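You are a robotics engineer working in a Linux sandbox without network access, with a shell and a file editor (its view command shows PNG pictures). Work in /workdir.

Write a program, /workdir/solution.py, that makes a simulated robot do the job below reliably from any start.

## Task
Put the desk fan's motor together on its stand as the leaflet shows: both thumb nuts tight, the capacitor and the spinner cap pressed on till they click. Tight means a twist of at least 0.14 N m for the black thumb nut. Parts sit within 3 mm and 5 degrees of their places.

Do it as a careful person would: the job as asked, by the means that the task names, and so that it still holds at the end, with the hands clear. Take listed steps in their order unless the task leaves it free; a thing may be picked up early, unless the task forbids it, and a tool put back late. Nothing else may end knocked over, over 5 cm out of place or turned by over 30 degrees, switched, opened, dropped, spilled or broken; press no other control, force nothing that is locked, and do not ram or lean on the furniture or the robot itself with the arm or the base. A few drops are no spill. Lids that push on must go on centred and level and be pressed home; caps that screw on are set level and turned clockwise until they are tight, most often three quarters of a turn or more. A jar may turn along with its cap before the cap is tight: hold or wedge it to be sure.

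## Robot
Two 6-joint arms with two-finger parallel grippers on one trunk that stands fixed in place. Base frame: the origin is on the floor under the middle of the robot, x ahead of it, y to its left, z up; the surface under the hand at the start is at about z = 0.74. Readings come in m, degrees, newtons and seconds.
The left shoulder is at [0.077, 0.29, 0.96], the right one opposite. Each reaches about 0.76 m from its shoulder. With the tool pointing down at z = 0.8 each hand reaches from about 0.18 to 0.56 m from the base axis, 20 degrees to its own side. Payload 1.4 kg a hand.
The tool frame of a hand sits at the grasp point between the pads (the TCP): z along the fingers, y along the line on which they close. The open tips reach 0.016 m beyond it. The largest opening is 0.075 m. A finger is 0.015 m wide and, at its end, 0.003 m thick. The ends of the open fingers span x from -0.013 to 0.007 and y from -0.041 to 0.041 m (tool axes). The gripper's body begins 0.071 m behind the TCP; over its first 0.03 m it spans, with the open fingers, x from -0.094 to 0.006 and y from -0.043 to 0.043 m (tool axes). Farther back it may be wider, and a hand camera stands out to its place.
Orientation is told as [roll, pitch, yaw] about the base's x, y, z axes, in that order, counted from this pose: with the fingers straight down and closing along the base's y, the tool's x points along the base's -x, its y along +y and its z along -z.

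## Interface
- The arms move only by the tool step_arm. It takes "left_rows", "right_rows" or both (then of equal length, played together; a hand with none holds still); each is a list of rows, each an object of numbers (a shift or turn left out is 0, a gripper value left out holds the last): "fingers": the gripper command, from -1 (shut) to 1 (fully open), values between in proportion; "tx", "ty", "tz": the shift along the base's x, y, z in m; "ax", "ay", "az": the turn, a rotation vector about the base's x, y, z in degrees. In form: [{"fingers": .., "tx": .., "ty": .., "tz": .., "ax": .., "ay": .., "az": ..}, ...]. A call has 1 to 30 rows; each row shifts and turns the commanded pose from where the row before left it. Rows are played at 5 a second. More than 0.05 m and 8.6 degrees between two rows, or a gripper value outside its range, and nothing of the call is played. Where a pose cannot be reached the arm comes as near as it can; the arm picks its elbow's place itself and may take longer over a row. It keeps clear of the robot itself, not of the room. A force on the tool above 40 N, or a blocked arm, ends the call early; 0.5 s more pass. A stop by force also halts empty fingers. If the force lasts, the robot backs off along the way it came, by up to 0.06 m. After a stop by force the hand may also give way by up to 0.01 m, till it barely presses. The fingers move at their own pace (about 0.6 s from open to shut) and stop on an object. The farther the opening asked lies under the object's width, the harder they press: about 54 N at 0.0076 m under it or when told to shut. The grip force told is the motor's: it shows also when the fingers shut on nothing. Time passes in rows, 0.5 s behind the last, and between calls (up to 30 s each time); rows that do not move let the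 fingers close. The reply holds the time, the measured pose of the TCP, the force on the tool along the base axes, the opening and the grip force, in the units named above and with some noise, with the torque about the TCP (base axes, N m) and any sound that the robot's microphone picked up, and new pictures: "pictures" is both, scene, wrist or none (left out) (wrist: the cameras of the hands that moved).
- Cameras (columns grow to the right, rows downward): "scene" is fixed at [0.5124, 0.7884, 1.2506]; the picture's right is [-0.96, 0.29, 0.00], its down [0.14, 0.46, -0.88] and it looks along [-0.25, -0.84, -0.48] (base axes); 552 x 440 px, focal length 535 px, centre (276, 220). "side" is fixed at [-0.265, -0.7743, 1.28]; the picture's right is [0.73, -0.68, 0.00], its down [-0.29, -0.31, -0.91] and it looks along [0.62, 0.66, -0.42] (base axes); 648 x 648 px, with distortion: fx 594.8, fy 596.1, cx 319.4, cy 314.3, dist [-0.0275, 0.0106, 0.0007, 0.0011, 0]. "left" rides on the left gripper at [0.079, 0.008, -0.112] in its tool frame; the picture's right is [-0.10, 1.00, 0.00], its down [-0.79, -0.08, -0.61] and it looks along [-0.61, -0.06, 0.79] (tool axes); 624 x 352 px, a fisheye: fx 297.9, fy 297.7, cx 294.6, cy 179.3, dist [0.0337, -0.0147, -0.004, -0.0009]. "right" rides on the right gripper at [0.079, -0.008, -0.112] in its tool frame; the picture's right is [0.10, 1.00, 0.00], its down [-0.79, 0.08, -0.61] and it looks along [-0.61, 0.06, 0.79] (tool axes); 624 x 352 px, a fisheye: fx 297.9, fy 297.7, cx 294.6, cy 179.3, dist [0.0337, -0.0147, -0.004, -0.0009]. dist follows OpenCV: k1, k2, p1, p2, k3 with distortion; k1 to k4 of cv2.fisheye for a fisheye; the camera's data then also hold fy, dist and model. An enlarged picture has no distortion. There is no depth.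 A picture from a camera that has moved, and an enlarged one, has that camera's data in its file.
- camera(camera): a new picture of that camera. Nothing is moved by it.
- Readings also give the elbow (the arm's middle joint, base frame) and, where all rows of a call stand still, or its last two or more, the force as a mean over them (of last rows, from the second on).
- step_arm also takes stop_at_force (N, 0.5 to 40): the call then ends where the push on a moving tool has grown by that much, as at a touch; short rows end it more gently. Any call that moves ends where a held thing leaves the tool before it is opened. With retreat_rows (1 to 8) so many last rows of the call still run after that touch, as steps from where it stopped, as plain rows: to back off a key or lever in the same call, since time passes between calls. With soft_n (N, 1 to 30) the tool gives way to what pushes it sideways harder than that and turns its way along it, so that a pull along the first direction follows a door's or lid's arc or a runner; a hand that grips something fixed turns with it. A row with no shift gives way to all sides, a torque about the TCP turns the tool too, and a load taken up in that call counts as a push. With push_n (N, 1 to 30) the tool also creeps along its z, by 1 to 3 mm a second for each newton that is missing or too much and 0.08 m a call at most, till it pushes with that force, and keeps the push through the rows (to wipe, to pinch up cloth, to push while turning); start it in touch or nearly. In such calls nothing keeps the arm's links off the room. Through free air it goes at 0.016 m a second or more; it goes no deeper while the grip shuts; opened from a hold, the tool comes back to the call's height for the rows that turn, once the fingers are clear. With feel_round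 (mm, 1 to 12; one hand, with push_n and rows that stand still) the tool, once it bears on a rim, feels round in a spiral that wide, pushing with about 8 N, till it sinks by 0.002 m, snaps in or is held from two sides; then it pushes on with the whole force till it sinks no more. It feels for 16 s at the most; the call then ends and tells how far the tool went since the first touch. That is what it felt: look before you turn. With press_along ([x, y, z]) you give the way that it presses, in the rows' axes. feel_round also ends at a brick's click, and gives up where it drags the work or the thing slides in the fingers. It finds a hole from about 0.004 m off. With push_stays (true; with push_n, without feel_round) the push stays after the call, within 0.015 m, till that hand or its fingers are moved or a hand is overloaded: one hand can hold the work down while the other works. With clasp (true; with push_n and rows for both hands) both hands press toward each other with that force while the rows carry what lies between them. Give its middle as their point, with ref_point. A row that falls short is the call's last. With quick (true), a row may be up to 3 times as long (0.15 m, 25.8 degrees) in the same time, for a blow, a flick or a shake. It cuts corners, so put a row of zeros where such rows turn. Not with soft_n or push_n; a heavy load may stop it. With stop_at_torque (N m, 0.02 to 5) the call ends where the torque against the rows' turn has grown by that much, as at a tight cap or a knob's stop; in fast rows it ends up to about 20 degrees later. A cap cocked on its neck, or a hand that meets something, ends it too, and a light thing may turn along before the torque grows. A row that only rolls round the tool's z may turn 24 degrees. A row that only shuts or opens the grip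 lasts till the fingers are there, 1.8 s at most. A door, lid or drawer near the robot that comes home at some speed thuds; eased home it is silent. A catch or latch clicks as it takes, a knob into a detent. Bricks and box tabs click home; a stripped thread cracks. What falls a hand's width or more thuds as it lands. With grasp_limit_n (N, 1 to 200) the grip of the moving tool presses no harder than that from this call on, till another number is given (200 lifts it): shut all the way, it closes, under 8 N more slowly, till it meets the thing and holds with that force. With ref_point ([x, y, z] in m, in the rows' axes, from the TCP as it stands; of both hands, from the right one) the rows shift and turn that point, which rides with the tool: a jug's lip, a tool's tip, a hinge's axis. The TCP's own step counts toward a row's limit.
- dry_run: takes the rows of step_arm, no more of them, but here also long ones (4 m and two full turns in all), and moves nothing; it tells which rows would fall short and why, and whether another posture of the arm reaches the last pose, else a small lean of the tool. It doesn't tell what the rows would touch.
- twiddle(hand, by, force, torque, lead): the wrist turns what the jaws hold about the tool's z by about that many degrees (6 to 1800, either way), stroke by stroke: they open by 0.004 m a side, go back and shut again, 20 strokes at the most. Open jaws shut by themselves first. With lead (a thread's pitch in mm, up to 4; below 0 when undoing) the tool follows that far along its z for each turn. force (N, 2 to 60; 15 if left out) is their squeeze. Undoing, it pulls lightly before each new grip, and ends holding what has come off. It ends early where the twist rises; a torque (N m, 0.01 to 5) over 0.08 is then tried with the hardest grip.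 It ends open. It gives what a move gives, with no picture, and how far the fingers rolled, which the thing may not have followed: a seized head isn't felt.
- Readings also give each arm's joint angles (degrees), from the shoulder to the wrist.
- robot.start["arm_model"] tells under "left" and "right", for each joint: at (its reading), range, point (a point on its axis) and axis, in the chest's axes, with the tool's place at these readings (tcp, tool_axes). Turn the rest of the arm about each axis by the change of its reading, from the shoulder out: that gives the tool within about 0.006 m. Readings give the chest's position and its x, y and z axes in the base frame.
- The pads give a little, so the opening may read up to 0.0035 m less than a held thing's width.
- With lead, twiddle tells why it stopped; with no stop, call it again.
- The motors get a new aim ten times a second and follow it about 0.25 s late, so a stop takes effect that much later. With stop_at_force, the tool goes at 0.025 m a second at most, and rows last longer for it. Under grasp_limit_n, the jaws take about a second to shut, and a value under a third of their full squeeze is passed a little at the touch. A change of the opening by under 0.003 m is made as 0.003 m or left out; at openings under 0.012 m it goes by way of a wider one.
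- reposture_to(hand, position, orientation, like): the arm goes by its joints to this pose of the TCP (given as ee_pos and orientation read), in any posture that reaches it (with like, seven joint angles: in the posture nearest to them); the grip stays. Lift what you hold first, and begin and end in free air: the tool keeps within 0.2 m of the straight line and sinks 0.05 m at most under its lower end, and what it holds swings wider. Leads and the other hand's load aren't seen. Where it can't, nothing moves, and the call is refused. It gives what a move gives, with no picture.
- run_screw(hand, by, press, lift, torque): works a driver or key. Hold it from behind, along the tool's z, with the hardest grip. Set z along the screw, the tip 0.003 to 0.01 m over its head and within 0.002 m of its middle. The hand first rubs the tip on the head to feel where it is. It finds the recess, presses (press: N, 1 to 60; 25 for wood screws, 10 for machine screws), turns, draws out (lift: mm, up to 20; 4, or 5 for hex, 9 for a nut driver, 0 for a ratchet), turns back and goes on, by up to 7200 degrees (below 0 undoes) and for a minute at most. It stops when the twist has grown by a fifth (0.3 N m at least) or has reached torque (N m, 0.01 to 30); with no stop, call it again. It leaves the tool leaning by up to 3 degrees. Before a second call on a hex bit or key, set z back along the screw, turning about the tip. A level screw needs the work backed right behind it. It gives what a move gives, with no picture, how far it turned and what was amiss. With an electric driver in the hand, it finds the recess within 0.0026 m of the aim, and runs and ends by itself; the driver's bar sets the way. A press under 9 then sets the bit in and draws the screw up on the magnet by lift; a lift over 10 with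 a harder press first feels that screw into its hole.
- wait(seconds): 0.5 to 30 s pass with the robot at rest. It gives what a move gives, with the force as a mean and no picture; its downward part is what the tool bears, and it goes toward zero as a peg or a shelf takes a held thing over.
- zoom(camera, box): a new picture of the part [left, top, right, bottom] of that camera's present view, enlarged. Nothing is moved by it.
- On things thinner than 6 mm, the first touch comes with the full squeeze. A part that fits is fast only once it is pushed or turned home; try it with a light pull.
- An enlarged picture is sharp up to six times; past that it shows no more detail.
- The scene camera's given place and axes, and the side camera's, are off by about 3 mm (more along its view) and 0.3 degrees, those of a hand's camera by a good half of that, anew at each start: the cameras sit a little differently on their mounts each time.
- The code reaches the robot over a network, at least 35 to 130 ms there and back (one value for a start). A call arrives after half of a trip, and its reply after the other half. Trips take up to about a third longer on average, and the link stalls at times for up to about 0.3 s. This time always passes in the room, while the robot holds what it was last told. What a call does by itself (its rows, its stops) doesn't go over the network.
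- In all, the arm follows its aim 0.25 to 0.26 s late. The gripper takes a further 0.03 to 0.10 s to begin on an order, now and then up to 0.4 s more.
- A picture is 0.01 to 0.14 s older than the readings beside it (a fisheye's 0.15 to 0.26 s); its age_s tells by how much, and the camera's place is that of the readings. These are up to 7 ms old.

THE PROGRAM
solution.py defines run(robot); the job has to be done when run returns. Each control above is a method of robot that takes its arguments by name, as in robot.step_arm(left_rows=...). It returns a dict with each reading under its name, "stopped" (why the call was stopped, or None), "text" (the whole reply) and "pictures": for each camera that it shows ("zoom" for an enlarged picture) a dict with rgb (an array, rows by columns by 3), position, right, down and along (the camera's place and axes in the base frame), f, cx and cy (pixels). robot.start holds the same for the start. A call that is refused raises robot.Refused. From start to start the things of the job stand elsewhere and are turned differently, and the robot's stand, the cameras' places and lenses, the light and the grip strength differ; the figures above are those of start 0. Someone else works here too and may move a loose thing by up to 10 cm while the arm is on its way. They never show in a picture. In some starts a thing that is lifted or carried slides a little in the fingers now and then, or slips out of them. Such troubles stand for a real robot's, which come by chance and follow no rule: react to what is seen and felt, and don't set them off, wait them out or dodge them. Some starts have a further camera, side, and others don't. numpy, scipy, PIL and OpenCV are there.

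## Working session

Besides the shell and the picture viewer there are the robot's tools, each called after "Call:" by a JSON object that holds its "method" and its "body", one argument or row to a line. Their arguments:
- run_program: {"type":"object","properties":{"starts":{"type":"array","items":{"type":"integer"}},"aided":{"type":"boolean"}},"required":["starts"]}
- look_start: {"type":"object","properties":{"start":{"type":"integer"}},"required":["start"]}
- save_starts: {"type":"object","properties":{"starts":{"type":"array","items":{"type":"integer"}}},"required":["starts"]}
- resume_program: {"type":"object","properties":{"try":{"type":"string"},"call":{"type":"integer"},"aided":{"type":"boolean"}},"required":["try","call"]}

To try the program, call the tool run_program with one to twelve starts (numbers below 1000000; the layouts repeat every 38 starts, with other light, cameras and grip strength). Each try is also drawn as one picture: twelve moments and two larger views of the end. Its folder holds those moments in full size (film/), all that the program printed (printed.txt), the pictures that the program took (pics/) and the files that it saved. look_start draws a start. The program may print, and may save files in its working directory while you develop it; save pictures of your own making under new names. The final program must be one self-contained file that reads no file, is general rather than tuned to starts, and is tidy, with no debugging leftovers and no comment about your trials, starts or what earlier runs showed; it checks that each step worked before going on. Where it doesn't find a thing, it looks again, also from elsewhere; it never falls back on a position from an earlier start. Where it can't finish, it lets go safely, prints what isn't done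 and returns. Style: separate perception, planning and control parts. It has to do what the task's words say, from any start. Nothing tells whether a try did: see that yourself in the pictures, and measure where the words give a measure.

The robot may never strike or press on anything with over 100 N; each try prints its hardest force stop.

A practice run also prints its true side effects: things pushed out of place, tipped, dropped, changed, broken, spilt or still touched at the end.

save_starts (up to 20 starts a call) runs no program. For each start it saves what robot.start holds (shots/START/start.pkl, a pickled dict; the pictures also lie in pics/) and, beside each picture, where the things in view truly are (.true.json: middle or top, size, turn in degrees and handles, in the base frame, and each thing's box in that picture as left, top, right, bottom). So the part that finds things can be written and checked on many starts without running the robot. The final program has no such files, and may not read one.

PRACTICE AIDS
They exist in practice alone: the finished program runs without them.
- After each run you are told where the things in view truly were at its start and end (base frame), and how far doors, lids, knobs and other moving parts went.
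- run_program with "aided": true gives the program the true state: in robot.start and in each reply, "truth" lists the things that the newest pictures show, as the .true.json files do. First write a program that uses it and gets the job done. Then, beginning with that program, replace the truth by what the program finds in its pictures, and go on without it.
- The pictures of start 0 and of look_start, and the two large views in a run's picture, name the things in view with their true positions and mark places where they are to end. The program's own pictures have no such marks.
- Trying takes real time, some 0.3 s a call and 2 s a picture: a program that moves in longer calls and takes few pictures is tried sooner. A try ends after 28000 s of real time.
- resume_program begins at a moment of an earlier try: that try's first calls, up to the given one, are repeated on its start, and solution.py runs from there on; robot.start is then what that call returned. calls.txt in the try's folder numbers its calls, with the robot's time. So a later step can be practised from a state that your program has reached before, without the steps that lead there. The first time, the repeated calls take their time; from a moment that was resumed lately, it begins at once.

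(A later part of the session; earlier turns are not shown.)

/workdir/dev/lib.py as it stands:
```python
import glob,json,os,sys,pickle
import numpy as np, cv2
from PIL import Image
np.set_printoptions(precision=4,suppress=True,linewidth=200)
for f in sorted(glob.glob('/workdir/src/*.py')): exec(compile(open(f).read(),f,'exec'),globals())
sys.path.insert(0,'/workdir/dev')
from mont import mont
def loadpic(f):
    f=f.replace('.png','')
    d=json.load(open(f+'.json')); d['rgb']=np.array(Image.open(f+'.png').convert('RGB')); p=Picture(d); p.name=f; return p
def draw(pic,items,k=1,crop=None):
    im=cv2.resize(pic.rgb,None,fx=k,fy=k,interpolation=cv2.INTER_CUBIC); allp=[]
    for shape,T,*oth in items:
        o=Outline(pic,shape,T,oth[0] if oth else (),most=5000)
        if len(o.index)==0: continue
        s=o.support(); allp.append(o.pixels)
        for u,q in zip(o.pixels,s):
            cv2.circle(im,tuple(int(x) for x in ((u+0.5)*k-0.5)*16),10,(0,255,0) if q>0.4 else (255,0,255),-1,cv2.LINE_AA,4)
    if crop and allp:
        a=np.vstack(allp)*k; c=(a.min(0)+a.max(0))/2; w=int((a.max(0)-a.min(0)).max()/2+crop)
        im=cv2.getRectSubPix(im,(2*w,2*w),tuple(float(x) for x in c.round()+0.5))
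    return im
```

```bash
cd /workdir && cat src/20_fit.py src/25_find.py
```

```text
# ======================================================================================
# Perception
# ======================================================================================

class Picture:
    """A picture with its lens and the pose of its camera (x right, y down, z ahead)."""

    def __init__(self, data):
        self.rgb = data.get("rgb")
        axes = np.array([data["right"], data["down"], data["along"]], float).T
        self.pose = pose(data["position"], Rotation.from_matrix(axes).as_matrix())
        self.focal = np.array([data["f"], data.get("fy", data["f"])], float)
        self.centre = np.array([data["cx"], data["cy"]], float) - 0.5
        self.fisheye = data.get("model") == "fisheye"
        self.dist = np.array(data.get("dist", np.zeros(5)), float)
        self.size = np.array(self.rgb.shape[1::-1])
        self.blockers = []
        self._gradients = {}

    @property
    def eye(self):
        return self.pose[:3, 3]

    def _bend(self, r):
        """Distance from the picture's centre, in focal lengths, of a ray r = tan(angle) off the axis."""
        k = self.dist
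        if self.fisheye:
            a = np.arctan(r)
            return a * (1 + k[0] * a ** 2 + k[1] * a ** 4 + k[2] * a ** 6 + k[3] * a ** 8)
        return r * (1 + k[0] * r ** 2 + k[1] * r ** 4)

    def project(self, points):
        local = (np.atleast_2d(points) - self.eye) @ self.pose[:3, :3]
        flat = local[:, :2] / np.maximum(local[:, 2:], 1e-4)
        r = np.maximum(np.linalg.norm(flat, axis=1, keepdims=True), 1e-9)
        return self.centre + self.focal * flat * self._bend(r) / r

    def rays(self, pixels):
        flat = (np.atleast_2d(pixels) - self.centre) / self.focal
        bent = np.maximum(np.linalg.norm(flat, axis=1, keepdims=True), 1e-9)
        table = np.tan(np.linspace(0, 1.4, 4000))
        r = np.interp(bent, self._bend(table), table)
        return unit(np.c_[flat * r / bent, np.ones(len(flat))]) @ self.pose[:3, :3].T

    def at_height(self, pixels, z):
        """Where the rays through these pixels meet the level z."""
        rays = self.rays(pixels)
        return self.eye + rays * (z - self.eye[2]) / np.minimum(rays[:, 2:], -0.02)

    def contains(self, pixels, margin=2):
        return np.all((pixels >= margin) & (pixels <= self.size - 1 - margin), axis=1)

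    def pixels_per_metre(self, point):
        across = unit(np.cross(point - self.eye, self.pose[:3, 1]))
        return float(np.linalg.norm(np.diff(self.project([point, point + MM * across]), axis=0)) / MM)

    def hidden(self, points, others=()):
        """Whether the hands or the other things, as (shape, pose), hide these points."""
        result = np.zeros(len(points), bool)
        for shape, T in list(self.blockers) + list(others):
            back = inverse(T)
            result |= shape.blocks(carry(back, points), carry(back, self.eye))
        return result

    def gradients(self, blur=1.0):
        """Products of the colour gradients (xx, xy, yy), in units of the picture's grain."""
        if blur not in self._gradients:
            image = cv2.GaussianBlur(np.sqrt(self.rgb.astype(np.float32) + 12), (0, 0), blur)
            gx = cv2.Scharr(image, cv2.CV_32F, 1, 0, scale=1 / 32)
            gy = cv2.Scharr(image, cv2.CV_32F, 0, 1, scale=1 / 32)
            tensor = np.dstack([(gx * gx).sum(2), (gx * gy).sum(2), (gy * gy).sum(2)])
            grain = max(np.percentile(tensor[::3, ::3, 0] + tensor[::3, ::3, 2], 35), (0.025 / blur) ** 2)
            self._gradients[blur] = (tensor / grain).astype(np.float32)
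        return self._gradients[blur]


def edge_strength(tensor, normals):
    """From 0 to 1: how clearly the picture has an edge across these normals. Also the plain gradient."""
    nx, ny = normals[..., 0], normals[..., 1]
    across = np.maximum(tensor[..., 0] * nx * nx + 2 * tensor[..., 1] * nx * ny + tensor[..., 2] * ny * ny, 1e-9)
    aligned = across / (tensor[..., 0] + tensor[..., 2] + 1e-6)
    return across / (across + 12.0) * np.clip((aligned - 0.7) / 0.2, 0, 1), np.sqrt(across)


class Outline:
    """The edges of a shape at a pose as they would show in a picture."""

    def __init__(self, picture, shape, T, others=(), most=700):
        index = shape.edges_seen_from(carry(inverse(T), picture.eye))
        pixels = picture.project(carry(T, shape.points[index]))
        whole = shape.lengths[index].sum()
        index = index[picture.contains(pixels, 3)]
        index = index[~picture.hidden(carry(T, shape.points[index]), others)]
        self.share = shape.lengths[index].sum() / max(whole, 1e-9)
        self.index = index[::1 + len(index) // most]
        self.picture, self.shape = picture, shape
        self.place(T)

    def place(self, T):
        self.points = carry(T, self.shape.points[self.index])
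        self.pixels = self.picture.project(self.points)
        tangents = self.shape.tangents[self.index] @ T[:3, :3].T
        along = self.picture.project(self.points + 1e-4 * tangents) - self.pixels
        self.normals = unit(along[:, ::-1] * (1, -1))
        self.weights = np.linalg.norm(along, axis=1) / 1e-4 * self.shape.lengths[self.index]

    def slopes(self):
        """How far each edge point moves across its edge, in pixels for a metre along each axis."""
        moved = [self.picture.project(self.points + 1e-4 * axis) - self.pixels for axis in np.eye(3)]
        return np.einsum("kij,ij->ik", np.array(moved), self.normals) / 1e-4

    def matches(self, reach, blur=1.0):
        """Offsets and strengths of the picture's edges along each normal, within reach pixels."""
        steps = np.arange(-np.ceil(reach) - 1, np.ceil(reach) + 1.1, max(0.5, blur / 2))
        grid = (self.pixels[:, None] + steps[None, :, None] * self.normals[:, None]).astype(np.float32)
        tensor = cv2.remap(self.picture.gradients(blur), grid[..., 0], grid[..., 1], cv2.INTER_LINEAR)
        strength, size = edge_strength(tensor, self.normals[:, None])
        before, here, after = size[:, :-2], size[:, 1:-1], size[:, 2:]
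        peak = (here > before) & (here >= after)
        finer = 0.5 * (before - after) / np.minimum(before - 2 * here + after, -1e-9)
        strength = np.where(peak, strength[:, 1:-1] * (here / (size.max(1, keepdims=True) + 1e-9)) ** 0.3, 0)
        offsets = steps[1:-1] + np.where(peak, finer, 0) * (steps[1] - steps[0])
        best = np.argsort(-strength, axis=1)[:, :4]
        return np.take_along_axis(offsets, best, 1), np.take_along_axis(strength, best, 1)

    def support(self, tolerance=1.2):
        """For each edge point, from 0 to 1: how well the picture bears it out."""
        offsets, strength = self.matches(3 * tolerance)
        return (strength * np.exp(-0.5 * (offsets / tolerance) ** 2)).max(1)

    def explained(self):
        """The length in pixels of the picture's edges that lie on the outline, less some for those that are missing."""
        canvas, support = np.zeros(self.picture.size[::-1], np.float32), self.support()
        halves = self.normals[:, ::-1] * (0.5, -0.5) * self.weights[:, None]
        for k in np.argsort(support):
            ends = np.round(4 * (self.pixels[k] + (halves[k], -halves[k]))).astype(int).tolist()
            cv2.line(canvas, *ends, float(support[k]) - 0.35, 2, shift=2)
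        return float(canvas.sum()) / 3


class Fit:
    """A pose found in pictures, how well its edges are borne out (score, 0 to 1), the share of them
    that is in view, and the information matrix of its twist."""

    def __init__(self, T, score=0.0, share=0.0, information=None):
        self.pose, self.score, self.share = T, score, share
        self.information = np.zeros((6, 6)) if information is None else information


def fit_edges(pictures, shape, T, reach, belief=None, others=()):
    """Moves the shape from the pose T, which is up to reach (m) off, onto the edges in the pictures.

    belief is (pose, information matrix): what is known of the pose without the pictures.
    """
    believed, firmness = belief or (T, np.linalg.inv(doubt_of(0.03, 15)))
    scales = [picture.pixels_per_metre(T[:3, 3]) for picture in pictures]
    widths = [max(reach * max(scales) / 2, 1.5)]
    while widths[-1] > 0.9:
        widths.append(max(widths[-1] * 0.55, 0.8))
    outlines, information = [], np.zeros((6, 6))
    for stage, widest in enumerate(widths + [0.8]):
        if stage % 2 == 0 or stage == len(widths):
            outlines = [Outline(picture, shape, T, others) for picture in pictures]
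        terms = []
        for outline, scale in zip(outlines, scales):
            if len(outline.index) < 8:
                continue
            width = max(widest * scale / max(scales), 0.8)
            outline.place(T)
            slopes = outline.slopes()
            jacobian = np.c_[slopes, np.cross(outline.points - T[:3, 3], slopes)]
            terms.append((jacobian, outline.weights, width, *outline.matches(2.5 * width, 2.0 if width > 4 else 1.0)))
        if not terms:
            return Fit(T)
        twist, lead = np.zeros(6), twist_between(T, believed)
        for _ in range(8):
            information, pull = np.zeros((6, 6)), firmness @ lead
            for jacobian, weights, width, offsets, strength in terms:
                odds = strength * np.exp(-0.5 * ((offsets - (jacobian @ twist)[:, None]) / width) ** 2)
                odds *= (weights / (12 * width ** 2) / (odds.sum(1) + 0.15))[:, None]
                information += jacobian.T @ (jacobian * odds.sum(1)[:, None])
                pull += jacobian.T @ (odds * offsets).sum(1)
            twist = np.linalg.solve(information + firmness, pull)
        T = nudged(T, twist)
    outlines = [outline for outline in outlines if len(outline.index) >= 8]
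    for outline in outlines:
        outline.place(T)
    score = np.average(np.concatenate([outline.support() for outline in outlines]),
                       weights=np.concatenate([outline.weights for outline in outlines]))
    return Fit(T, float(score), max(outline.share for outline in outlines), information)


def slide_outlines(picture, shape, guesses, reach, others=(), keep=4, grain=0.5 * MM):
    """Slides the outline of each guess over the picture by up to reach (m); gives the best poses."""
    scale = picture.pixels_per_metre(guesses[0][:3, 3])
    cell = max(2, int(round(grain * scale)))
    span = int(np.ceil(reach * scale / cell))
    tensor = picture.gradients(1.0 if cell < 4 else 2.0)
    maps = []
    for angle in np.arange(12) * np.pi / 12:
        strength, size = edge_strength(tensor, np.array([np.cos(angle), np.sin(angle)], np.float32))
        strength = cv2.dilate(strength * size / (size + 4), np.ones((cell + 1, cell + 1), np.uint8))
        strength = cv2.GaussianBlur(strength[cell // 2::cell, cell // 2::cell], (0, 0), 0.7)
        maps.append(np.pad(strength - 0.6 * cv2.blur(strength, (11, 11)), span + 1))
    found = []
    for T in guesses:
        outline = Outline(picture, shape, T, others, most=260)
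        if len(outline.index) < 12:
            continue
        bins = np.round(np.arctan2(outline.normals[:, 1], outline.normals[:, 0]) * 12 / np.pi).astype(int) % 12
        total = np.zeros((2 * span + 1, 2 * span + 1), np.float32)
        for (u, v), k, weight in zip((outline.pixels // cell).astype(int) + 1, bins, outline.weights):
            total += np.float32(weight) * maps[k][v:v + 2 * span + 1, u:u + 2 * span + 1]
        v, u = np.unravel_index(total.argmax(), total.shape)
        old, new = picture.rays(picture.project(T[:3, 3]) + [(0, 0), ((u - span) * cell, (v - span) * cell)])
        moved = pose(picture.eye + new * np.linalg.norm(T[:3, 3] - picture.eye), swing(old, new) @ T[:3, :3])
        found.append((total.max() / outline.weights.sum() * outline.share ** 0.3, moved))
    return [T for _, T in sorted(found, key=lambda item: -item[0])[:keep]]
# Colours: log(R / G), log(B / G) and the log of G against the table's; first the means, then the spreads.
PALETTE = {
    "wood": (0.16, -0.29, -0.08, 0.05, 0.05, 0.17), "dark wood": (0.30, -0.31, -0.60, 0.05, 0.07, 0.22),
    "pale blue": (-0.17, 0.11, -0.12, 0.04, 0.04, 0.22), "blue": (-0.35, 0.18, -0.38, 0.07, 0.05, 0.20),
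    "teal": (-0.82, -0.04, -0.15, 0.20, 0.06, 0.30), "yellow": (0.13, -1.00, -0.10, 0.07, 0.28, 0.30),
    "bronze": (0.42, -0.72, -0.70, 0.12, 0.20, 0.45), "red": (0.85, -0.02, -1.10, 0.25, 0.08, 0.40),
    "rust": (0.82, -0.20, -0.90, 0.10, 0.05, 0.25), "black": (0.00, 0.02, -1.20, 0.08, 0.12, 0.40),
    "grey": (0.01, -0.01, -0.38, 0.06, 0.08, 0.18), "white": (0.04, -0.07, 0.02, 0.04, 0.06, 0.24)}
GROUNDS = ("wood", "dark wood", "pale blue", "blue")


def colours_in(rgb):
    """For each colour of the palette: how likely each pixel is to have it."""
    red, green, blue = cv2.split(np.log(cv2.GaussianBlur(rgb.astype(np.float32), (0, 0), 0.7) + 8))
    wooden = (np.abs(red - green - 0.15) < 0.1) & (np.abs(blue - green + 0.3) < 0.12)
    light = np.percentile(green[wooden] if wooden.mean() > 0.01 else green, 85)
    features = np.dstack([red - green, blue - green, green - light])
    odds = {name: (1 + np.sum(((features - np.float32(row[:3])) / np.float32(row[3:])) ** 2, 2) / 8) ** -5.5
            / float(np.prod(row[3:])) for name, row in PALETTE.items()}
    total = sum(odds.values()) + 0.05
    return {name: value / total for name, value in odds.items()}


def silhouette(size, shape, flatten):
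    """A mask of the shape; flatten takes its points to pixels."""
    mask = np.zeros(size[::-1], np.uint8)
    for solid in shape.solids:
        corners = np.clip(flatten(solid.corners), -2000, 2000)
        cv2.fillConvexPoly(mask, cv2.convexHull(np.round(corners * 8).astype(np.int32)), 1, shift=3)
    return mask


def contrast_weights(mask, width):
    """Weights that give the mean in the mask less the mean in a band round it."""
    band = cv2.dilate(mask, cv2.getStructuringElement(cv2.MORPH_ELLIPSE, (2 * width + 1,) * 2)) - mask
    return np.float32(mask / max(mask.sum(), 1) - band / max(band.sum(), 1))


class Colours:
    """What the colours of a wide picture say."""

    def __init__(self, picture):
        self.picture, self.shares = picture, colours_in(picture.rgb)
        grid = np.stack(np.meshgrid(*[np.arange(2, count, 4) for count in picture.size]), -1)
        hands = picture.hidden(picture.at_height(grid.reshape(-1, 2), TABLE))
        self.hands = cv2.resize(np.float32(hands.reshape(grid.shape[:2])), picture.size) > 0.2

    def mask(self, shape, T):
        return silhouette(self.picture.size, shape, lambda points: self.picture.project(carry(T, points)))

    def evidence(self, kind, others=()):
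        """For each pixel: 1 for the kind's colours, 0 for the ground and a little for all else."""
        unsure = 0.15 if kind.seats else 0.45
        own = sum(self.shares[name] for name in kind.colours)
        ground = sum(self.shares[name] for name in GROUNDS if name not in kind.colours)
        taken = self.hands | np.any([self.mask(*body) for body in others], axis=0)
        return np.float32(np.where(taken, unsure, own + unsure * (1 - own - ground)))

    def agreement(self, evidence, shape, T):
        """Up to 1: how well the evidence fills the shape's silhouette and stops at it."""
        return float(np.sum(evidence * contrast_weights(self.mask(shape, T), 4)))

    def sightings(self, evidence, kind, region, count=3):
        """Upright poses in the region (its lowest and highest x and y) at which the kind may be; the best first."""
        shape = kind.shape
        span = np.linalg.norm(shape.corners[:, :2], axis=1)
        foot = BOARD_TOP if kind.seats else TABLE
        cell = max(1.5 * MM, span.max() / 20)
        half, yaws = int(span.max() / cell) + 4, np.arange(0, 360 / kind.fold, 6) if kind.fold else [0]
        grid = np.stack(np.meshgrid(*[np.arange(low - half * cell, high + half * cell, cell) for low, high in region.T]), -1)
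        level = foot + shape.corners[span > 0.8 * span.max(), 2].mean()
        pixels = self.picture.project(np.c_[grid.reshape(-1, 2), np.full(grid.size // 2, level)])
        seen = cv2.remap(evidence, np.float32(pixels.reshape(grid.shape)), None, cv2.INTER_LINEAR,
                         borderValue=float(evidence[self.hands].mean()))
        masks = [silhouette((2 * half + 1,) * 2, shape, lambda points: (points @ yawed(yaw).T)[:, :2] / cell + half)
                 for yaw in yaws]
        scores = np.array([cv2.matchTemplate(seen, contrast_weights(mask, 3), cv2.TM_CCORR) for mask in masks])
        best, found = scores.max(0), []
        for _ in range(count):
            v, u = np.unravel_index(best.argmax(), best.shape)
            found.append((float(best[v, u]), pose((*grid[v + half, u + half], foot), yawed(yaws[scores[:, v, u].argmax()]))))
            cv2.circle(best, (int(u), int(v)), half, -1.0, -1)
        return found


def lettering(picture, T):
    """How much of the capacitor's top face is dark with print; None if that face doesn't show well."""
    points = carry(T, np.array(list(itertools.product(np.arange(-4, 4.1, 0.5), np.arange(-14, 14.1, 0.25), [25]))) * MM)
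    pixels = picture.project(points)
    shown = picture.contains(pixels) & ~picture.hidden(points)
    if T[:3, 2] @ unit(picture.eye - points.mean(0)) < 0.3 or shown.mean() < 0.5:
        return None
    u, v = np.round(pixels[shown]).astype(int).T
    red = picture.rgb[v, u, 0]
    return float(np.mean(red < 0.72 * np.percentile(red, 75)))
```

```bash
cd /workdir && cat dev/harness.py && cat src/30_kin.py && cat dev/t_plan.py && ls dev
```

```text
# ---------------- development harness ----------------
import os, pickle, time, traceback, sys
np.set_printoptions(precision=2, suppress=True, linewidth=220)
SC = np.r_[[1000] * 3, [57.3] * 3]
NAMES = {STAND: 'blue motor stand', SMALL_BOARD: 'small fan parts board', LARGE_BOARD: 'large fan parts board', BUSH: 'bronze bush', STATOR: 'wound stator', ROTOR: 'rotor with its shaft', COLLAR: 'red fibre collar', SHELL: 'front motor shell', NUT: 'black thumb nut', CAPACITOR: 'yellow run capacitor', BLADE: 'teal fan blade', CAP: 'white spinner cap'}
class Dev:
    n = 0; pics = 0; log = None; t0 = time.time(); truth = []; sim = 0
def say(*a):
    if Dev.log is None: Dev.log = open('dev.txt', 'w')
    print('[%d %.0f]' % (Dev.n, Dev.sim), *a, file=Dev.log, flush=True)
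class Logged:
    def __init__(s, robot): s._r = robot; s.start = robot.start; s.Refused = robot.Refused; Dev.truth = robot.start.get('truth', [])
    def __getattr__(s, name):
        def call(**kw):
            Dev.n += 1
            rep = getattr(s._r, name)(**kw)
            if rep.get('truth'): Dev.truth = rep['truth']
            if 'time_s' in rep:
                Dev.sim = rep['time_s']
                h = 'left' if 'left_rows' in kw or kw.get('hand') == 'left' else 'right'
                std = ('time_s', 'left_', 'right_', 'chest', 'left joints', 'right joints', 'truth')
                ex = [l[:260] for l in rep['text'].split('\n') if l and not l.startswith(std)]
                rows = kw.get(h + '_rows', [])
                say('  ', name[:4], h[0], len(rows), {k: v for k, v in kw.items() if 'rows' not in k} or '', np.round(np.array(rep[h + '_ee_pos']) * 1000, 1), 'F', rep[h + '_force'], 'M', rep[h + '_moment'], 'g %.1f' % (rep[h + '_finger_gap'] * 1000), rep['stopped'] or '', ex or '')
            return rep
        return call
def overlay(pic, shape, T, others, name, k=1):
    im = pic.rgb.copy(); o = Outline(pic, shape, T, others, most=1500)
    if len(o.index):
        for u, q in zip(o.pixels, o.support()):
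            cv2.circle(im, tuple(int(x) for x in u * 16), 9, (0, 255, 0) if q > 0.4 else (255, 0, 255), -1, cv2.LINE_AA, 4)
    Dev.pics += 1; os.makedirs('ov', exist_ok=True)
    cv2.putText(im, '%d %s' % (Dev.n, name), (4, 18), 0, 0.6, (255, 255, 0), 2)
    cv2.imwrite('ov/%03d_%03d.jpg' % (Dev.n, Dev.pics), im[..., ::-1])
_match = Eyes.match
def match(self, picture, thing):
    t = time.process_time(); fit = _match(self, picture, thing)
    say('match', thing.kind.name, 'score %.2f share %.2f' % (fit.score, fit.share), 'inn', twist_between(thing.pose, fit.pose) * SC, 'sd', np.sqrt(np.diag(self.world.doubt(thing, picture.hand))) * SC, 't %.1f' % (time.process_time() - t))
    overlay(picture, thing.shape, fit.pose, self.world.bodies(thing), '%s %.2f' % (thing.kind.name, fit.score))
    return fit
Eyes.match = match
_identify = Eyes.identify
def identify(self, picture, thing, *a, **k):
    t = time.process_time(); fits = _identify(self, picture, thing, *a, **k)
    say('identify', thing.kind.name, [('%.2f' % f.score, round(tilt_of(f.pose))) for f in fits], 't %.1f' % (time.process_time() - t))
    if fits: overlay(picture, thing.shape, fits[0].pose, self.world.bodies(thing), 'id %s %.2f' % (thing.kind.name, fits[0].score))
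    return fits
Eyes.identify = identify
_glide = Arm.glide
def glide(self, T, *a, **k):
    e0 = twist_between(self.hand.pose, T); q0 = self.hand.q; ok = _glide(self, T, *a, **k)
    say('     glide', e0[:3] * 1000, '->', twist_between(T, self.hand.pose) * SC, 'lag', np.degrees(self.aim - self.hand.q), k.get('push', ''))
    return ok
Arm.glide = glide
def tell(s, tag):
    T = inverse(s.stand.pose @ s.placed) @ s.thing.pose
    say('OFFSET', s.thing.kind.name, tag, (inverse(s.stand.pose) @ s.thing.pose - s.placed)[:3, 3] * 1000, 'mouth %.0f tilt %.2f spin %.2f' % (s.mouth * 1000, tilt_of(T), heading(T[:3, 0])), 'goal', (s.goal(s.height()) - s.hand.pose)[:2, 3] * 1000)
def _told(name):
    f = getattr(Seating, name)
    def g(self, *a, **k):
        if name != 'look': tell(self, 'before ' + name)
        r = f(self, *a, **k); tell(self, 'after ' + name); return r
    setattr(Seating, name, g)
for n_ in ('look', 'stir', 'sink'): _told(n_)
def truths(kind): return [t for t in Dev.truth if t['name'] == NAMES[kind]]
def tell_truth(*kinds):
    for kind in kinds:
        for t in truths(kind): say('TRUE', kind.name, t['centre'], 'yaw', t.get('yaw'), 'tilt', t.get('tilt'), t['foot_top_z'])
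def snapshot(job, name):
    w = job.world; items = [ROOM] + w.hands + w.things
    d = dict(n=Dev.n, P=w.covariance, parked=[a in job.parked for a in job.arms], fixtures=[(s.corners, T) for s, T in w.fixtures[1:]], extra=getattr(job, 'extra', None),
             start={k: v for k, v in Dev.start.items()},
             hands=[dict(errors=h.model.errors, trail=h.model.trail, mount=h.mount, q=h.q, gap=h.gap, qs=h.q_when_seen, load=h.load and items.index(h.load), aim=a.aim, ad=a.aim_doubt, st=a.sticking) for h, a in zip(w.hands, job.arms)],
             things=[(items.index(t.parent), t.local) for t in w.things])
    pickle.dump(d, open('ck_%s.pkl' % name, 'wb')); say('CHECKPOINT', name, 'call', Dev.n)
def begin(robot, ck=None):
    robot = Logged(robot)
    if ck is None:
        Dev.start = robot.start; return Job(robot)
    d = pickle.load(open(ck, 'rb')); Dev.start = robot.start = d['start']; Dev.n = d['n']; job = Job(robot); w = job.world; items = [ROOM] + w.hands + w.things
    w.covariance = d['P']; job.parked = {a for a, p in zip(job.arms, d['parked']) if p}; job.extra = d['extra']
    w.fixtures[1:] = [(Shape([Solid(c / MM, weight=0, spacing=10)], 10 * MM), T) for c, T in d['fixtures']]
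    for h, a, x in zip(w.hands, job.arms, d['hands']):
        h.model.errors, h.model.trail, h.mount, h.q, h.gap, h.q_when_seen, a.aim = x['errors'], x['trail'], x['mount'], x['q'], x['gap'], x['qs'], x['aim']
        a.aim_doubt, a.sticking = x['ad'], x['st']
        h.load = x['load'] and items[x['load']]
    for t, (p, local) in zip(w.things, d['things']): t.parent, t.local = items[p], local
    return job
def aided_survey(job):
    w, e = job.world, job.eyes
    for kind in NAMES:
        for th, t in zip(w.of_kind(kind), truths(kind)):
            R = yawed(t.get('yaw', 0) + (90 if 'board' in kind.name else 0)); T = pose(np.array(t['centre']) - R @ kind.shape.centre, R); flat = 'board' in kind.name or kind is STAND
            if flat: T[2, 3] = TABLE
            w.place(th, ROOM, T, doubt_of((.004, .004, .0001), .02, 2) if flat else doubt_of(.003, 8, 5))
    x = w.boards[0].pose[0, 3]
    w.fixtures.append((Shape([Solid([(x * 1000 + a, y, z) for a, z in ((165, 740), (165, 860), (330, 1020), (450, 1020), (450, 740)) for y in (-500, 500)], weight=0, spacing=10)], 10 * MM), np.eye(4)))
    for arm in job.arms:
        h = arm.hand; old = h.mount; f = e.calibrate(e.wide(h)); say('mount', f.score, twist_between(old, h.mount) * SC)
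    for arm in job.arms[::-1]:
        h = arm.hand; side = np.sign(h.base[1]); job.use(arm)
        for yaw, lean, at in ((-25, -5, (0.30, 0.12, 0.96)), (30, 5, (0.36, 0.2, 0.94))):
            arm.travel(pose((at[0] + (x - 0.36) / 2, at[1] * side, at[2]), tool_rotation(yaw * side, lean)))
            p = e.wide(h)
            for th in (w.stand, w.boards[int(side < 0)]): e.measure(h, th, p)
            e.measure(h, w.stand)
def aided_identify(job, arm, thing):
    h = arm.hand; c = thing.centre; out = unit((c - h.base) * (1, 1, 0)); job.use(arm)
    T = pose(c - 0.03 * out + UP * 0.11, tool_rotation(heading(out), 10))
    for back in sorted(np.arange(-0.1, 0.2, 0.01), key=abs):
        if np.isfinite(job.planner.strain(h, shifted(T, -back * out))): break
    arm.travel(shifted(T, -back * out))
    p = job.eyes.zoom(h, [c], thing.shape.radius + 8 * MM); f = job.eyes.identify(p, thing, c, 6 * MM)[0]
    job.world.place(thing, ROOM, f.pose, doubt_of(10 * MM, 20)); job.eyes.accept(p, thing, f); job.rest_flat(thing)
    say('identified', thing.kind.name, thing.centre * 1000, tilt_of(thing.pose)); tell_truth(thing.kind)
def guarded(body):
    def run(robot):
        try: body(robot)
        except Exception: say(traceback.format_exc()); print(traceback.format_exc()[-900:])
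        print('calls', Dev.n, 'sim', Dev.sim, 'real %.0f cpu %.0f' % (time.time() - Dev.t0, time.process_time()))
    return run


# ======================================================================================
# Arm model
# ======================================================================================

TOOL_DOWN = np.diag([-1.0, 1.0, -1.0])


def tool_rotation(yaw, lean=0.0):
    """The tool's axes with the fingers down and leaning away from the camera, then turned by yaw."""
    return turns(UP, np.radians(yaw)) @ turns([0, -1.0, 0], np.radians(lean)) @ TOOL_DOWN


class Chain:
    """The arm as its motors know it: a turning base, three parallel joints and a wrist of two.

    Joint angles are in radians; all methods take one of a kind or a stack.
    """

    def __init__(self, model, chest):
        real = [k for k, axis in enumerate(model["axis"]) if np.linalg.norm(axis) > 0.5]
        self.real = real
        self.at = np.radians(model["at"])[real]
        self.limits = np.radians(model["range"])[real]
        self.points = np.array(model["point"])[real] + chest
        self.axes = unit(np.array(model["axis"])[real])
        self.tool = pose(np.array(model["tcp"]) + chest,
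                         Rotation.from_matrix(np.array(model["tool_axes"]).T).as_matrix())
        self.outward = np.cross(self.axes[1], UP)
        wrist = self.points[4] + self.axes[4] * ((self.points[5] - self.points[4]) @ self.axes[4])
        self.wrist = carry(inverse(self.tool), wrist)
        plane = (np.vstack([self.points[1:4], wrist]) - self.points[0]) @ (self.outward + 1j * UP)
        self.shoulder, self.links = plane[0], np.diff(plane)

    def frames(self, q):
        """The tool's pose, and a point on each joint's axis and its direction."""
        q = np.asarray(q, float)
        T, points, axes = np.broadcast_to(np.eye(4), q.shape[:-1] + (4, 4)), [], []
        for k, (point, axis) in enumerate(zip(self.points, self.axes)):
            points.append(carry(T, point))
            axes.append(T[..., :3, :3] @ axis)
            rotation = turns(axis, q[..., k] - self.at[k])
            T = T @ pose(point - rotation @ point, rotation)
        return T @ self.tool, np.stack(points, -2), np.stack(axes, -2)

    def forward(self, q):
        return self.frames(q)[0]

    def solve(self, T):
        """Joint angles for a tool pose, elbow up, whatever the limits; nan beyond the arm's length."""
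        def angle(a, b, axis):
            return np.arctan2(np.cross(a, b) @ axis, np.sum(a * b, -1) - (a @ axis) * (b @ axis))

        pitch, side, roll = self.axes[3:]
        wrist = carry(T, self.wrist) - self.points[0]
        base = angle(self.outward, wrist, self.axes[0])
        rest = turns(self.axes[0], -base) @ T[..., :3, :3] @ self.tool[:3, :3].T
        pointing = rest @ roll
        level = np.cross(side, pitch) * np.sign(np.cross(side, pitch) @ roll)
        aside = (np.arcsin(np.clip(pointing @ pitch, -1, 1)) * np.sign(np.cross(side, level) @ pitch)
                 - angle(level, roll, side))
        bow = angle(turns(side, aside) @ roll, pointing, pitch)
        spin = angle(side, turns(side, -aside) @ turns(pitch, -bow) @ rest @ side, roll)
        upper, fore, hand = self.links
        span = np.hypot(wrist[..., 0], wrist[..., 1]) + 1j * wrist[..., 2] - self.shoulder - hand * np.exp(-1j * bow)
        cosine = (abs(span) ** 2 + abs(upper) ** 2 - abs(fore) ** 2) / (2 * abs(span) * abs(upper))
        raised = abs(upper) * np.exp(1j * (np.angle(span) + np.arccos(np.where(np.abs(cosine) < 1, cosine, np.nan))))
        with np.errstate(invalid="ignore"):
            first, second = -np.angle(raised / upper), -np.angle((span - raised) / fore)
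        q = self.at + np.stack([base, first, second - first, bow - second, aside, spin], -1)
        middle = self.limits.mean(1)
        return middle + wrap(q - middle, 2 * np.pi)

    def elbow_room(self, q):
        """How far the hand is from the robot's shelf, from the arm's foot and from the upper arm."""
        T, points, _ = self.frames(q)
        balls = carry(T, [(0.074, 0, -0.131), (-0.028, 0, -0.06), (-0.06, 0, -0.08)])
        shelf = np.linalg.norm(balls - np.clip(balls, (-0.1, -0.42, 0.81), (0.15, 0.42, 0.86)), axis=-1)
        foot = distance_to_line(balls, self.points[0] - 0.04 * UP, self.points[0] + 0.045 * UP) - 0.022
        upper = distance_to_line(balls, points[..., 1:2, :], points[..., 2:3, :]) - 0.031
        return (np.minimum(shelf, np.minimum(foot, upper)) - (0.039, 0.08, 0.08)).min(-1)

    def slack(self, q):
        """How far, in degrees, the posture is from a joint's limit, the stretched elbow and the robot itself."""
        stretched = self.at[2] + np.angle(self.links[1] / self.links[0])
        margins = np.minimum(q - self.limits[:, 0], self.limits[:, 1] - q).min(-1)
        margins = np.degrees(np.minimum(margins, (q[..., 2] - stretched) / 2 - 0.1))
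        return np.nan_to_num(np.minimum(margins, self.elbow_room(q) / (2 * MM) - 2), nan=-90.0)

    def loads(self, q):
        """The torques of the arm's own weight on its joints (N m)."""
        T, points, axes = self.frames(q)
        centres = [(points[..., k, :] + points[..., k + 1, :]) / 2 for k in range(1, 5)] + [carry(T, (-0.035, 0, -0.1))]
        torques = np.zeros(np.shape(q))
        for last, (mass, centre) in enumerate(zip((1.3, 1.0, 0.45, 0.4, 0.75), centres), 2):
            moments = np.cross(centre[..., None, :] - points[..., :last, :], -9.81 * mass * UP)
            torques[..., :last] += np.sum(moments * axes[..., :last, :], -1)
        return torques


class TrueArm:
    """Where the tool really is for given joint readings.

    Its errors: the joints' zeros (6), their give under the arm's weight (4), the play in them, which
    changes as they move (6), the place of the base (6) and that of the tool on the wrist (6).
    The first joint bears no weight, so it trails its motor by its backlash either way.
    """

    ZERO, GIVE, PLAY, BASE, TOOL = slice(0, 6), slice(6, 10), slice(10, 16), slice(16, 22), slice(22, 28)
    PLAY_SIZE = np.radians([0.06, 0.05, 0.05, 0.12, 0.12, 0.12])
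    BACKLASH = np.radians(0.12)

    def __init__(self, chain):
        self.chain, self.trail = chain, 0.0
        self.errors = np.zeros(28)
        self.errors[self.GIVE] = np.radians([0.03, 0.03, 0.5, 0.4])
        self.doubt = np.r_[np.radians([1.5, 0.6, 1.0, 3.0, 1.3, 2.6, 0.05, 0.12, 0.45, 0.5]), self.PLAY_SIZE,
                           np.array([6, 4, 3]) * MM, np.radians([0.25, 0.35, 0.1]),
                           np.full(3, 0.6 * MM), np.radians([0.2] * 3)]

    def _bent(self, q):
        bend = self.errors[self.ZERO] + self.errors[self.PLAY]
        return bend + np.r_[0, self.errors[self.GIVE], 0] * self.chain.loads(q) - self.trail * np.eye(6)[0]

    def follow(self, motion):
        """Takes note of a motion of the joints."""
        self.trail = float(np.clip(self.trail + motion[0], -self.BACKLASH, self.BACKLASH))

    def _ends(self):
        foot = self.chain.points[0]
        return nudged(pose(foot), self.errors[self.BASE]) @ pose(-foot), nudged(np.eye(4), self.errors[self.TOOL])

    def forward(self, q):
        base, tool = self._ends()
        return base @ self.chain.forward(q + self._bent(q)) @ tool

    def solve(self, T):
        """The joint readings at which the tool is really at T."""
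        base, tool = self._ends()
        real = self.chain.solve(inverse(base) @ T @ inverse(tool))
        return real - self._bent(real - self._bent(real))

    def slopes(self, q, point):
        """The twist, at a point that rides with the tool, for a unit of each error."""
        T, points, axes = self.chain.frames(q + self._bent(q))
        joints = np.r_[np.cross(axes, point - points).T, axes.T]
        return np.c_[joints, (joints * self.chain.loads(q))[:, 1:5], joints, lever(point - points[0]),
                     lever(point - T[:3, 3]) @ both(T[:3, :3])]

from lib import *
from t_reach import truth
import time
NAMES={STAND:'blue motor stand',SMALL_BOARD:'small fan parts board',LARGE_BOARD:'large fan parts board',BUSH:'bronze bush',STATOR:'wound stator',ROTOR:'rotor with its shaft',COLLAR:'red fibre collar',SHELL:'front motor shell',NUT:'black thumb nut',CAPACITOR:'yellow run capacitor',BLADE:'teal fan blade',CAP:'white spinner cap'}
def setup(s,seed=0):
    st=pickle.load(open(f'/workdir/shots/{s}/start.pkl','rb')); w=World(st); g=truth(s); rng=np.random.default_rng(seed+s)
    for kind,n in NAMES.items():
        for th,t in zip(w.of_kind(kind),g(n)):
            R=yawed(t.get('yaw',0)+(90 if 'board' in n else 0)); c=np.array(t['centre']); tilt=t.get('tilt',0)
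            if tilt>2:
                b=min(w.boards,key=lambda b:np.linalg.norm(b.centre-c)); l=carry(inverse(b.pose),c); d=np.abs(l[:2])-b.shape.hull.max(0)[:2]; k=d.argmax(); out=b.pose[:3,k]*np.sign(l[k])
                if kind is CAPACITOR: R=R@about((0,1,0),tilt*rng.choice([-1,1]))
                elif tilt>60: R=yawed(rng.uniform(0,360))@about((0,1,0),tilt)
                else: R=about(np.cross(UP,out),tilt)@R
            T=pose(c-R@kind.shape.centre,R)
            if not kind.seats: T[2,3]=TABLE
            elif lowest(kind.shape,T)<TABLE: T[2,3]+=TABLE-lowest(kind.shape,T)
            w.place(th,ROOM,T,doubt_of(.001,1))
    w.mark_out(); w.keep_out=[]
    return w
def one(s):
    w=setup(s); P=Planner(w); out='%2d '%s; t0=time.time(); c0=float(P.site_cost(w.stand.pose)); g=P.sites()
    if g:
        r=[P.transfer(h,w.stand,g) for h in w.hands]; r=[x for x in r if x]
        if r:
            c,a,b=min(r,key=lambda x:x[0]); tw=twist_between(w.stand.pose,b.place); out+='drag %.0fmm %.0fd l%.0f '%(np.linalg.norm(tw[:3])*1000,np.degrees(tw[5]),steepness(a.pose)); w.stand.local=b.place
        else: out+='NODRAG '
    out+='site %.0f>%.1f (%.1fs)|'%(c0,P.site_cost(w.stand.pose),time.time()-t0); nuts=0
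    for th in w.parts:
        if not th.found: out+=' %s?'%th.kind.name[:3]; continue
        seat=th.kind.seats[nuts if th.kind is NUT else 0]; nuts+=th.kind is NUT; short=6*MM*(th.kind in(COLLAR,NUT)); out+=' '+th.kind.name.split()[-1][:5]+':'; t0=time.time()
        hands=sorted(w.hands,key=lambda h:np.linalg.norm(h.base-th.centre))
        for k in range(4):
            r=None
            for tag,mk in (('S',lambda h:P.seat(th,seat,33,short)),('U',lambda h:th.kind is not ROTOR and P.set_down(h,th,True)),('T',lambda h:P.seat(th,seat,47,short)),('L',lambda h:th.kind.sides and P.set_down(h,th,False))):
                for h in hands:
                    g=mk(h); r=g and P.transfer(h,th,g)
                    if r: break
                if r: break
            if not r: out+='FAIL'; break
            out+='%s%s%.0f'%(tag,'' if h is hands[0] else '*',r[0])
            if tag in 'ST': break
            T=r[2].place; T=turned_about(T,carry(T,th.kind.middle),swing(T[:3,2],UP)) if tag=='U' else T; th.local=T
        if time.time()-t0>5: out+='(%.0fs)'%(time.time()-t0)
        w.place(th,w.stand,w.stand.pose@seat,doubt_of(.001,1))
        if th.kind is NUT:
            c,arc=min((P.stroke(h,th,.028) for h in w.hands),key=lambda x:x[0]); out+='a%.0f/%.0f'%(7.5*(len(arc)-1),steepness(arc[0])) if np.isfinite(c) else 'aFAIL'
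    return out
if __name__=='__main__':
    from multiprocessing import Pool
    for o in Pool(2).imap(one,[int(x) for x in sys.argv[1:]] or range(38)): print(o,flush=True)
ba.py
base.py
blade.pkl
bush.pkl
c1.py
c2.py
c3.py
c4.py
c5.py
c6.py
c7.py
c8.py
c9.py
cal1.py
cal2.py
cal3.py
cal4.py
cal_0.pkl
cal_12.pkl
cal_17.pkl
cal_2.pkl
cal_34.pkl
cal_6.pkl
capac.pkl
col.pkl
collar.pkl
e1.py
e2.py
e3.py
e4.py
err0.py
finger.pkl
finger2.pkl
finger3.pkl
fits.pkl
fric2.py
harness.py
hub.pkl
ins.py
kin0.py
lib.py
m2.py
m3.py
m4.py
m_blade.py
m_cap.py
m_finger.py
m_finger0.py
m_finger2.py
m_parts.py
m_stand.py
m_stand2.py
mont.py
nut.pkl
p1.py
rec.py
rotor.pkl
shell.pkl
showlog.py
stand.pkl
stand2.pkl
stator.pkl
summ.py
summ.txt
summ2.py
t_cal.py
t_ekf.py
t_kin.py
t_kp.py
t_map.py
t_plan.py
t_reach.py
t_scale.py
t_self.py
t_show.py
t_show2.py
t_tab.py
tri.py
x1.py
x2.py
x3.py
x4.py
x5.py
x6.py
x7.py
```

```bash
cd /workdir && cat dev/c7.py dev/lib.py dev/mont.py dev/rec.py; cat dev/x7.py | head -80; ls runs | tail -30
```

```text
from rec import *
fits=pickle.load(open('/workdir/dev/fits.pkl','rb')); K={k.name:k for k in NAMES}; ims=[]; lab=[]
for s in STARTS:
    w,rec,truth,d=load(s)
    for s_,k,i,T,sc,sh in fits:
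        if s_!=s: continue
        kind=K[k]; t=rec[i]['what']; tilt=tilt_of(T); tt=t['tilt']; p=rec[i]['pic']
        if kind.two_way or kind is CAPACITOR: tilt=min(tilt,180-tilt); tt=min(tt,180-tt)
        e=(carry(T,kind.middle)-t['centre'])*1000
        L=[lettering(p,X) for X in (T,T@kind.flip)] if kind is CAPACITOR else ''
        if abs(tilt-tt)>4 or np.abs(e).max()>(7 if kind is not BLADE else 16):
            print(s,k,'tilt %.0f true %.0f'%(tilt,tt),'sc %.2f sh %.2f'%(sc,sh),e.round(),L); ims.append(cv2.resize(draw(p,[(kind.shape,T)],crop=30),(250,250))); lab.append('%d %s %.0f/%.0f'%(s,k,tilt,tt))
mont(ims,'/workdir/v/a.png',7,None,lab)
import glob,json,os,sys,pickle
import numpy as np, cv2
from PIL import Image
np.set_printoptions(precision=4,suppress=True,linewidth=200)
for f in sorted(glob.glob('/workdir/src/*.py')): exec(compile(open(f).read(),f,'exec'),globals())
sys.path.insert(0,'/workdir/dev')
from mont import mont
def loadpic(f):
    f=f.replace('.png','')
    d=json.load(open(f+'.json')); d['rgb']=np.array(Image.open(f+'.png').convert('RGB')); p=Picture(d); p.name=f; return p
def draw(pic,items,k=1,crop=None):
    im=cv2.resize(pic.rgb,None,fx=k,fy=k,interpolation=cv2.INTER_CUBIC); allp=[]
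    for shape,T,*oth in items:
        o=Outline(pic,shape,T,oth[0] if oth else (),most=5000)
        if len(o.index)==0: continue
        s=o.support(); allp.append(o.pixels)
        for u,q in zip(o.pixels,s):
            cv2.circle(im,tuple(int(x) for x in ((u+0.5)*k-0.5)*16),10,(0,255,0) if q>0.4 else (255,0,255),-1,cv2.LINE_AA,4)
    if crop and allp:
        a=np.vstack(allp)*k; c=(a.min(0)+a.max(0))/2; w=int((a.max(0)-a.min(0)).max()/2+crop)
        im=cv2.getRectSubPix(im,(2*w,2*w),tuple(float(x) for x in c.round()+0.5))
    return im
import sys
from PIL import Image, ImageDraw
def mont(files,out,cols,w=None,labels=None):
    ims=[Image.open(f).convert('RGB') if isinstance(f,str) else (f if isinstance(f,Image.Image) else Image.fromarray(f)) for f in files]
    if w: ims=[i.resize((w,int(i.height*w/i.width)),Image.LANCZOS) for i in ims]
    W=max(i.width for i in ims);H=max(i.height for i in ims)
    rows=(len(ims)+cols-1)//cols
    M=Image.new('RGB',(W*cols,H*rows))
    d=ImageDraw.Draw(M)
    for k,i in enumerate(ims):
        M.paste(i,((k%cols)*W,(k//cols)*H))
        l=labels[k] if labels else (files[k].split('/')[-1] if isinstance(files[k],str) else str(k))
        d.rectangle([(k%cols)*W,(k//cols)*H,(k%cols)*W+6*len(l)+4,(k//cols)*H+12],fill=(0,0,0))
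        d.text(((k%cols)*W+2,(k//cols)*H),l,fill=(255,255,0))
    M.save(out)
if __name__=='__main__':
    mont(sys.argv[4:],sys.argv[1],int(sys.argv[2]),int(sys.argv[3]) or None)
from lib import *
STARTS=[1,3,4,5,6,8,17,20,21,24,34,35]
NAMES={STAND:'blue motor stand',SMALL_BOARD:'small fan parts board',LARGE_BOARD:'large fan parts board',BUSH:'bronze bush',STATOR:'wound stator',ROTOR:'rotor with its shaft',COLLAR:'red fibre collar',SHELL:'front motor shell',NUT:'black thumb nut',CAPACITOR:'yellow run capacitor',BLADE:'teal fan blade',CAP:'white spinner cap'}
KIND={v:k for k,v in NAMES.items()}
def load(s):
    d=pickle.load(open(f'/workdir/runs/029_start{s}/rec.pkl','rb')); w=World(d['start'])
    for h,m,e in zip(w.hands,d['mounts'],d['errors']): h.mount=m; h.model.errors=e
    for t,T in zip(w.things,d['big']): w.place(t,ROOM,T,doubt_of(.001,.3))
    truth={}
    for r in d['rec']:
        h=w.hands[r['side']=='right']; data=dict(d['start']['pictures'][r['side']]); data['rgb']=r['rgb']
        if r['tag']=='zoom':
            data.update(f=r['focal'][0],fy=r['focal'][1],cx=r['centre'][0]+.5,cy=r['centre'][1]+.5,model=None,dist=np.zeros(5))
        else:
            for t in r['truth']: truth[(t['name'],tuple(t['centre']))]=t
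        p=Picture(data); p.pose=r['pose']; p.hand=h; p.tool=r['tool']; p.blockers=[(hand_shape(r['gap']),r['tool'])]; r['pic']=p
    return w,d['rec'],list(truth.values()),d
if __name__=='__main__':
    rows=[]
    for s in (3,6,20):
        w,rec,truth,d=load(s); ims=[r['rgb'] for r in rec if r['tag']!='zoom']
        rows+=[np.hstack(ims[:4]),np.hstack(ims[4:])]
    Image.fromarray(np.vstack(rows)).resize((1872,1584)).save('/workdir/v/a.png')
@guarded
def run(robot):
    job = begin(robot); h = job.world.hands[0]; T0 = h.chain.forward(h.q); out = []
    def rows_of(poses):
        return [dict(zip(("tx", "ty", "tz", "ax", "ay", "az"), np.r_[t[:3], np.degrees(t[3:])].tolist())) for t in map(twist_between, poses, poses[1:])]
    for az, z, yaw, lean in itertools.product((-60, -25, 10), (0.77, 0.83, 0.89, 0.95), (0, 45, -45, 90, -90), (0, -25, 25)):
        d = yawed(az)[:, 0]
        poses = [pose(np.r_[h.base[:2], z] + d * r, tool_rotation(az + yaw, lean)) for r in np.arange(0.36, 0.085, -0.01)]
        poses = [T for T in poses if h.chain.slack(h.chain.solve(T)) > 1]
        if not poses: continue
        rep = job.robot._r.dry_run(left_rows=rows_of([T0] + poses))
        out.append((az, z, yaw, lean, poses, rep['text']))
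        if len(out) < 6: say(rep['text'], rep.keys())
    pickle.dump(out, open('out.pkl', 'wb'))
014_start12
014_start31
015_start31
016_start31
017_start31
017_start34
018_start31
019_start31
020_start31
021_start31
022_start31
023_start31
024_start31
025_start0
025_start34
026_start0
027_start0
028_start0
029_start1
029_start17
029_start20
029_start21
029_start24
029_start3
029_start34
029_start35
029_start4
029_start5
029_start6
029_start8
```

View /workdir/start0/pics/000_side.png

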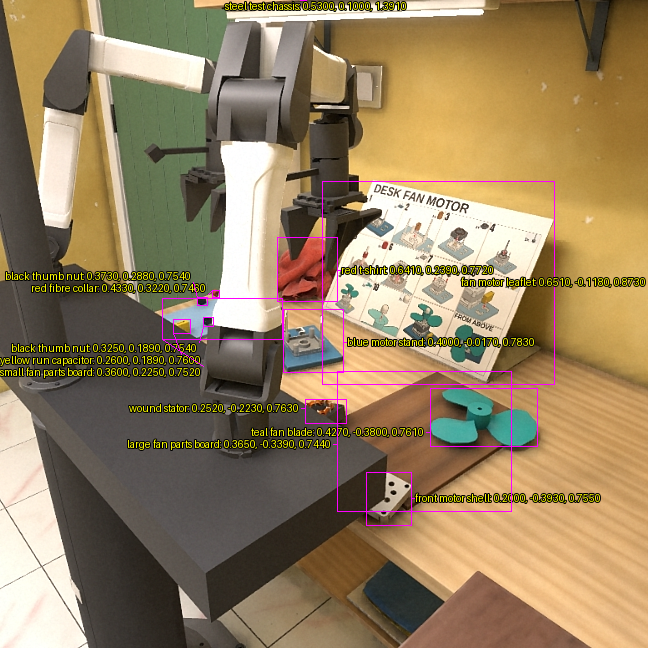

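```bash
cd /workdir && cat dev/c2.py dev/c5.py dev/ins.py; grep -l "tipped" dev/*.py runs/*/solution.py | tail -3; grep -l "arc" dev/x*.py
```

```text
from rec import *
from multiprocessing import Pool
cv2.setNumThreads(1)
def job(s):
    out=[]
    w,rec,truth,d=load(s); e=Eyes(None,w); e.aligned=lambda p:p
    for i,r in enumerate(rec):
        if r['tag']!='zoom': continue
        t=r['what']; kind=KIND[t['name']]; th=w.of_kind(kind)[0]; p=r['pic']; c=np.array(t['centre'])
        if sys.argv[1:] and kind.name.split()[-1] not in sys.argv[1:]: continue
        f=e.identify(p,th,pose(c-kind.middle,yawed(t['yaw'])),8*MM); out.append((s,kind.name,i,f.pose,f.score,f.share))
    return out
out=sum(Pool(2).map(job,STARTS),[])
pickle.dump(out,open('/workdir/dev/fits.pkl','wb'))
print(len(out),[(s,k,round(sc,2),round(float(sh),2)) for s,k,i,T,sc,sh in out if sc<0.6])
from rec import *
import collections,time
res=collections.defaultdict(list); tt=collections.defaultdict(float)
for s in STARTS:
    w,rec,truth,d=load(s)
    for i,r in enumerate(rec):
        if r['tag']=='zoom': continue
        p=r['pic']; C=Colours(p)
        for kind,n in NAMES.items():
            oth=[(KIND[t['name']].shape,pose(np.array(t['centre'])-KIND[t['name']].shape.centre,yawed(t['yaw']))) for t in truth if t['name']=='wound stator' and kind.seats and kind is not STATOR]+[(STAND.shape,w.stand.pose)]*bool(kind.seats); t0=time.time(); ev=C.evidence(kind,oth); b,l=w.boards[0].centre,w.boards[1].centre; S=C.sightings(ev,kind,np.array([(b[0]-.2,l[1]-.25),(b[0]+.18,b[1]+.11)]) if kind.seats else np.array([(.28,-.55),(.68,.5)]),4); tt[kind.name]+=time.time()-t0
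            ts=[t for t in r['truth'] if t['name']==n] or [t for t in truth if t['name']==n]
            cs=np.array([t['centre'] for t in ts]).reshape(-1,3); tol=max(.012,kind.shape.radius*.25)
            vis=[c for c in cs if p.contains(p.project(c),10)[0] and not p.hidden(c[None]+(0,0,.01))[0] and np.linalg.norm(c-p.eye)<.42]
            hit=[(sc,np.linalg.norm((cs-carry(T,kind.shape.centre))[:,:2],axis=1).min() if len(cs) else 1,T) for sc,T in S]
            for c in vis:
                m=[(sc,k) for k,(sc,T) in enumerate(S) if np.linalg.norm((c-carry(T,kind.shape.centre))[:2])<tol+(.02 if kind is STAND else 0)]
                res[kind.name,'T'].append((m[0] if m else (0,9))+(s,i))
            f=[(sc,0,s,i,T[:2,3].round(2)) for sc,dd,T in hit if dd>tol+.025]
            if f: res[kind.name,'F'].append(f[0])
for kind in NAMES:
    T=sorted(res[kind.name,'T']); F=sorted(res[kind.name,'F'],key=lambda x:-x[0])
    print('%-12s t%.2f true n%d'%(kind.name,tt[kind.name]/96,len(T)),np.percentile([x[0] for x in T],[0,10,30,50,90]).round(2),'rank>0:',sum(x[1]>(kind is NUT) for x in T),[(x[2],x[3]) for x in T[:3]],'false',np.percentile([x[0] for x in F],[50,80,95,100]).round(2),[x[2:] for x in F[:2]])
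def fetch(job, arm, thing, seat, newtons=50, short=0.0, steepest=40, guide=None):
    w, e, P, h = job.world, job.eyes, job.planner, arm.hand
    for k in range(3):
        t = min(truths(thing.kind), key=lambda t: np.linalg.norm(t['centre'] - thing.centre), default=None)
        if t: w.place(thing, ROOM, pose(np.array(t['centre']) - thing.shape.centre), doubt_of(.003, 8, 5))
        aided_identify(job, arm, thing)
        if thing.kind is NUT and thing.pose[2, 2] < 0: w.place(thing, ROOM, thing.pose @ NUT.flip, doubt_of(.001, 2))
        try: g = job.take(arm, thing, lambda load, width: P.seating(h, thing, seat, load, width, steepest, short), newtons); break
        except Setback as x:
            say('SETBACK', x); arm.open(0.05); arm.glide(raised(h.pose, 0.08)); e.wide(h)
    say('grasp', thing.kind.name, g.cost, steepness(g.pose), thing.local[:3, 3] * 1000)
    r = P.seating(h, thing, seat, inverse(g.pose) @ g.seen, g.width, steepest + 3, short)
    arm.glide(raised(h.pose, 40 * MM)); e.measure(h, thing)
    r = P.seating(h, thing, seat, thing.local, g.width, steepest + 3, short) or r
    s = Seating(arm, e, seat, guide); s.choose(r.pose); s.opening = r.opening
    return s
def release(job, s):
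    w, e, h, arm, thing = job.world, job.eyes, s.hand, s.arm, s.thing
    z = s.height(); arm.relax(); tell(s, 'relaxed'); job.let_go(arm, w.stand, s.opening)
    w.place(thing, w.stand, raised(w.stand.pose @ s.placed, z * (thing.kind in (NUT, CAP, CAPACITOR))), doubt_of((.0007, .0007, .0015), 1.5))
    arm.glide(raised(h.pose, s.mouth + 15 * MM)); e.measure(h, w.stand); e.measure(h, thing); tell(s, 'released'); tell_truth(thing.kind, STAND)
runs/027_start0/solution.py
runs/028_start0/solution.py
```

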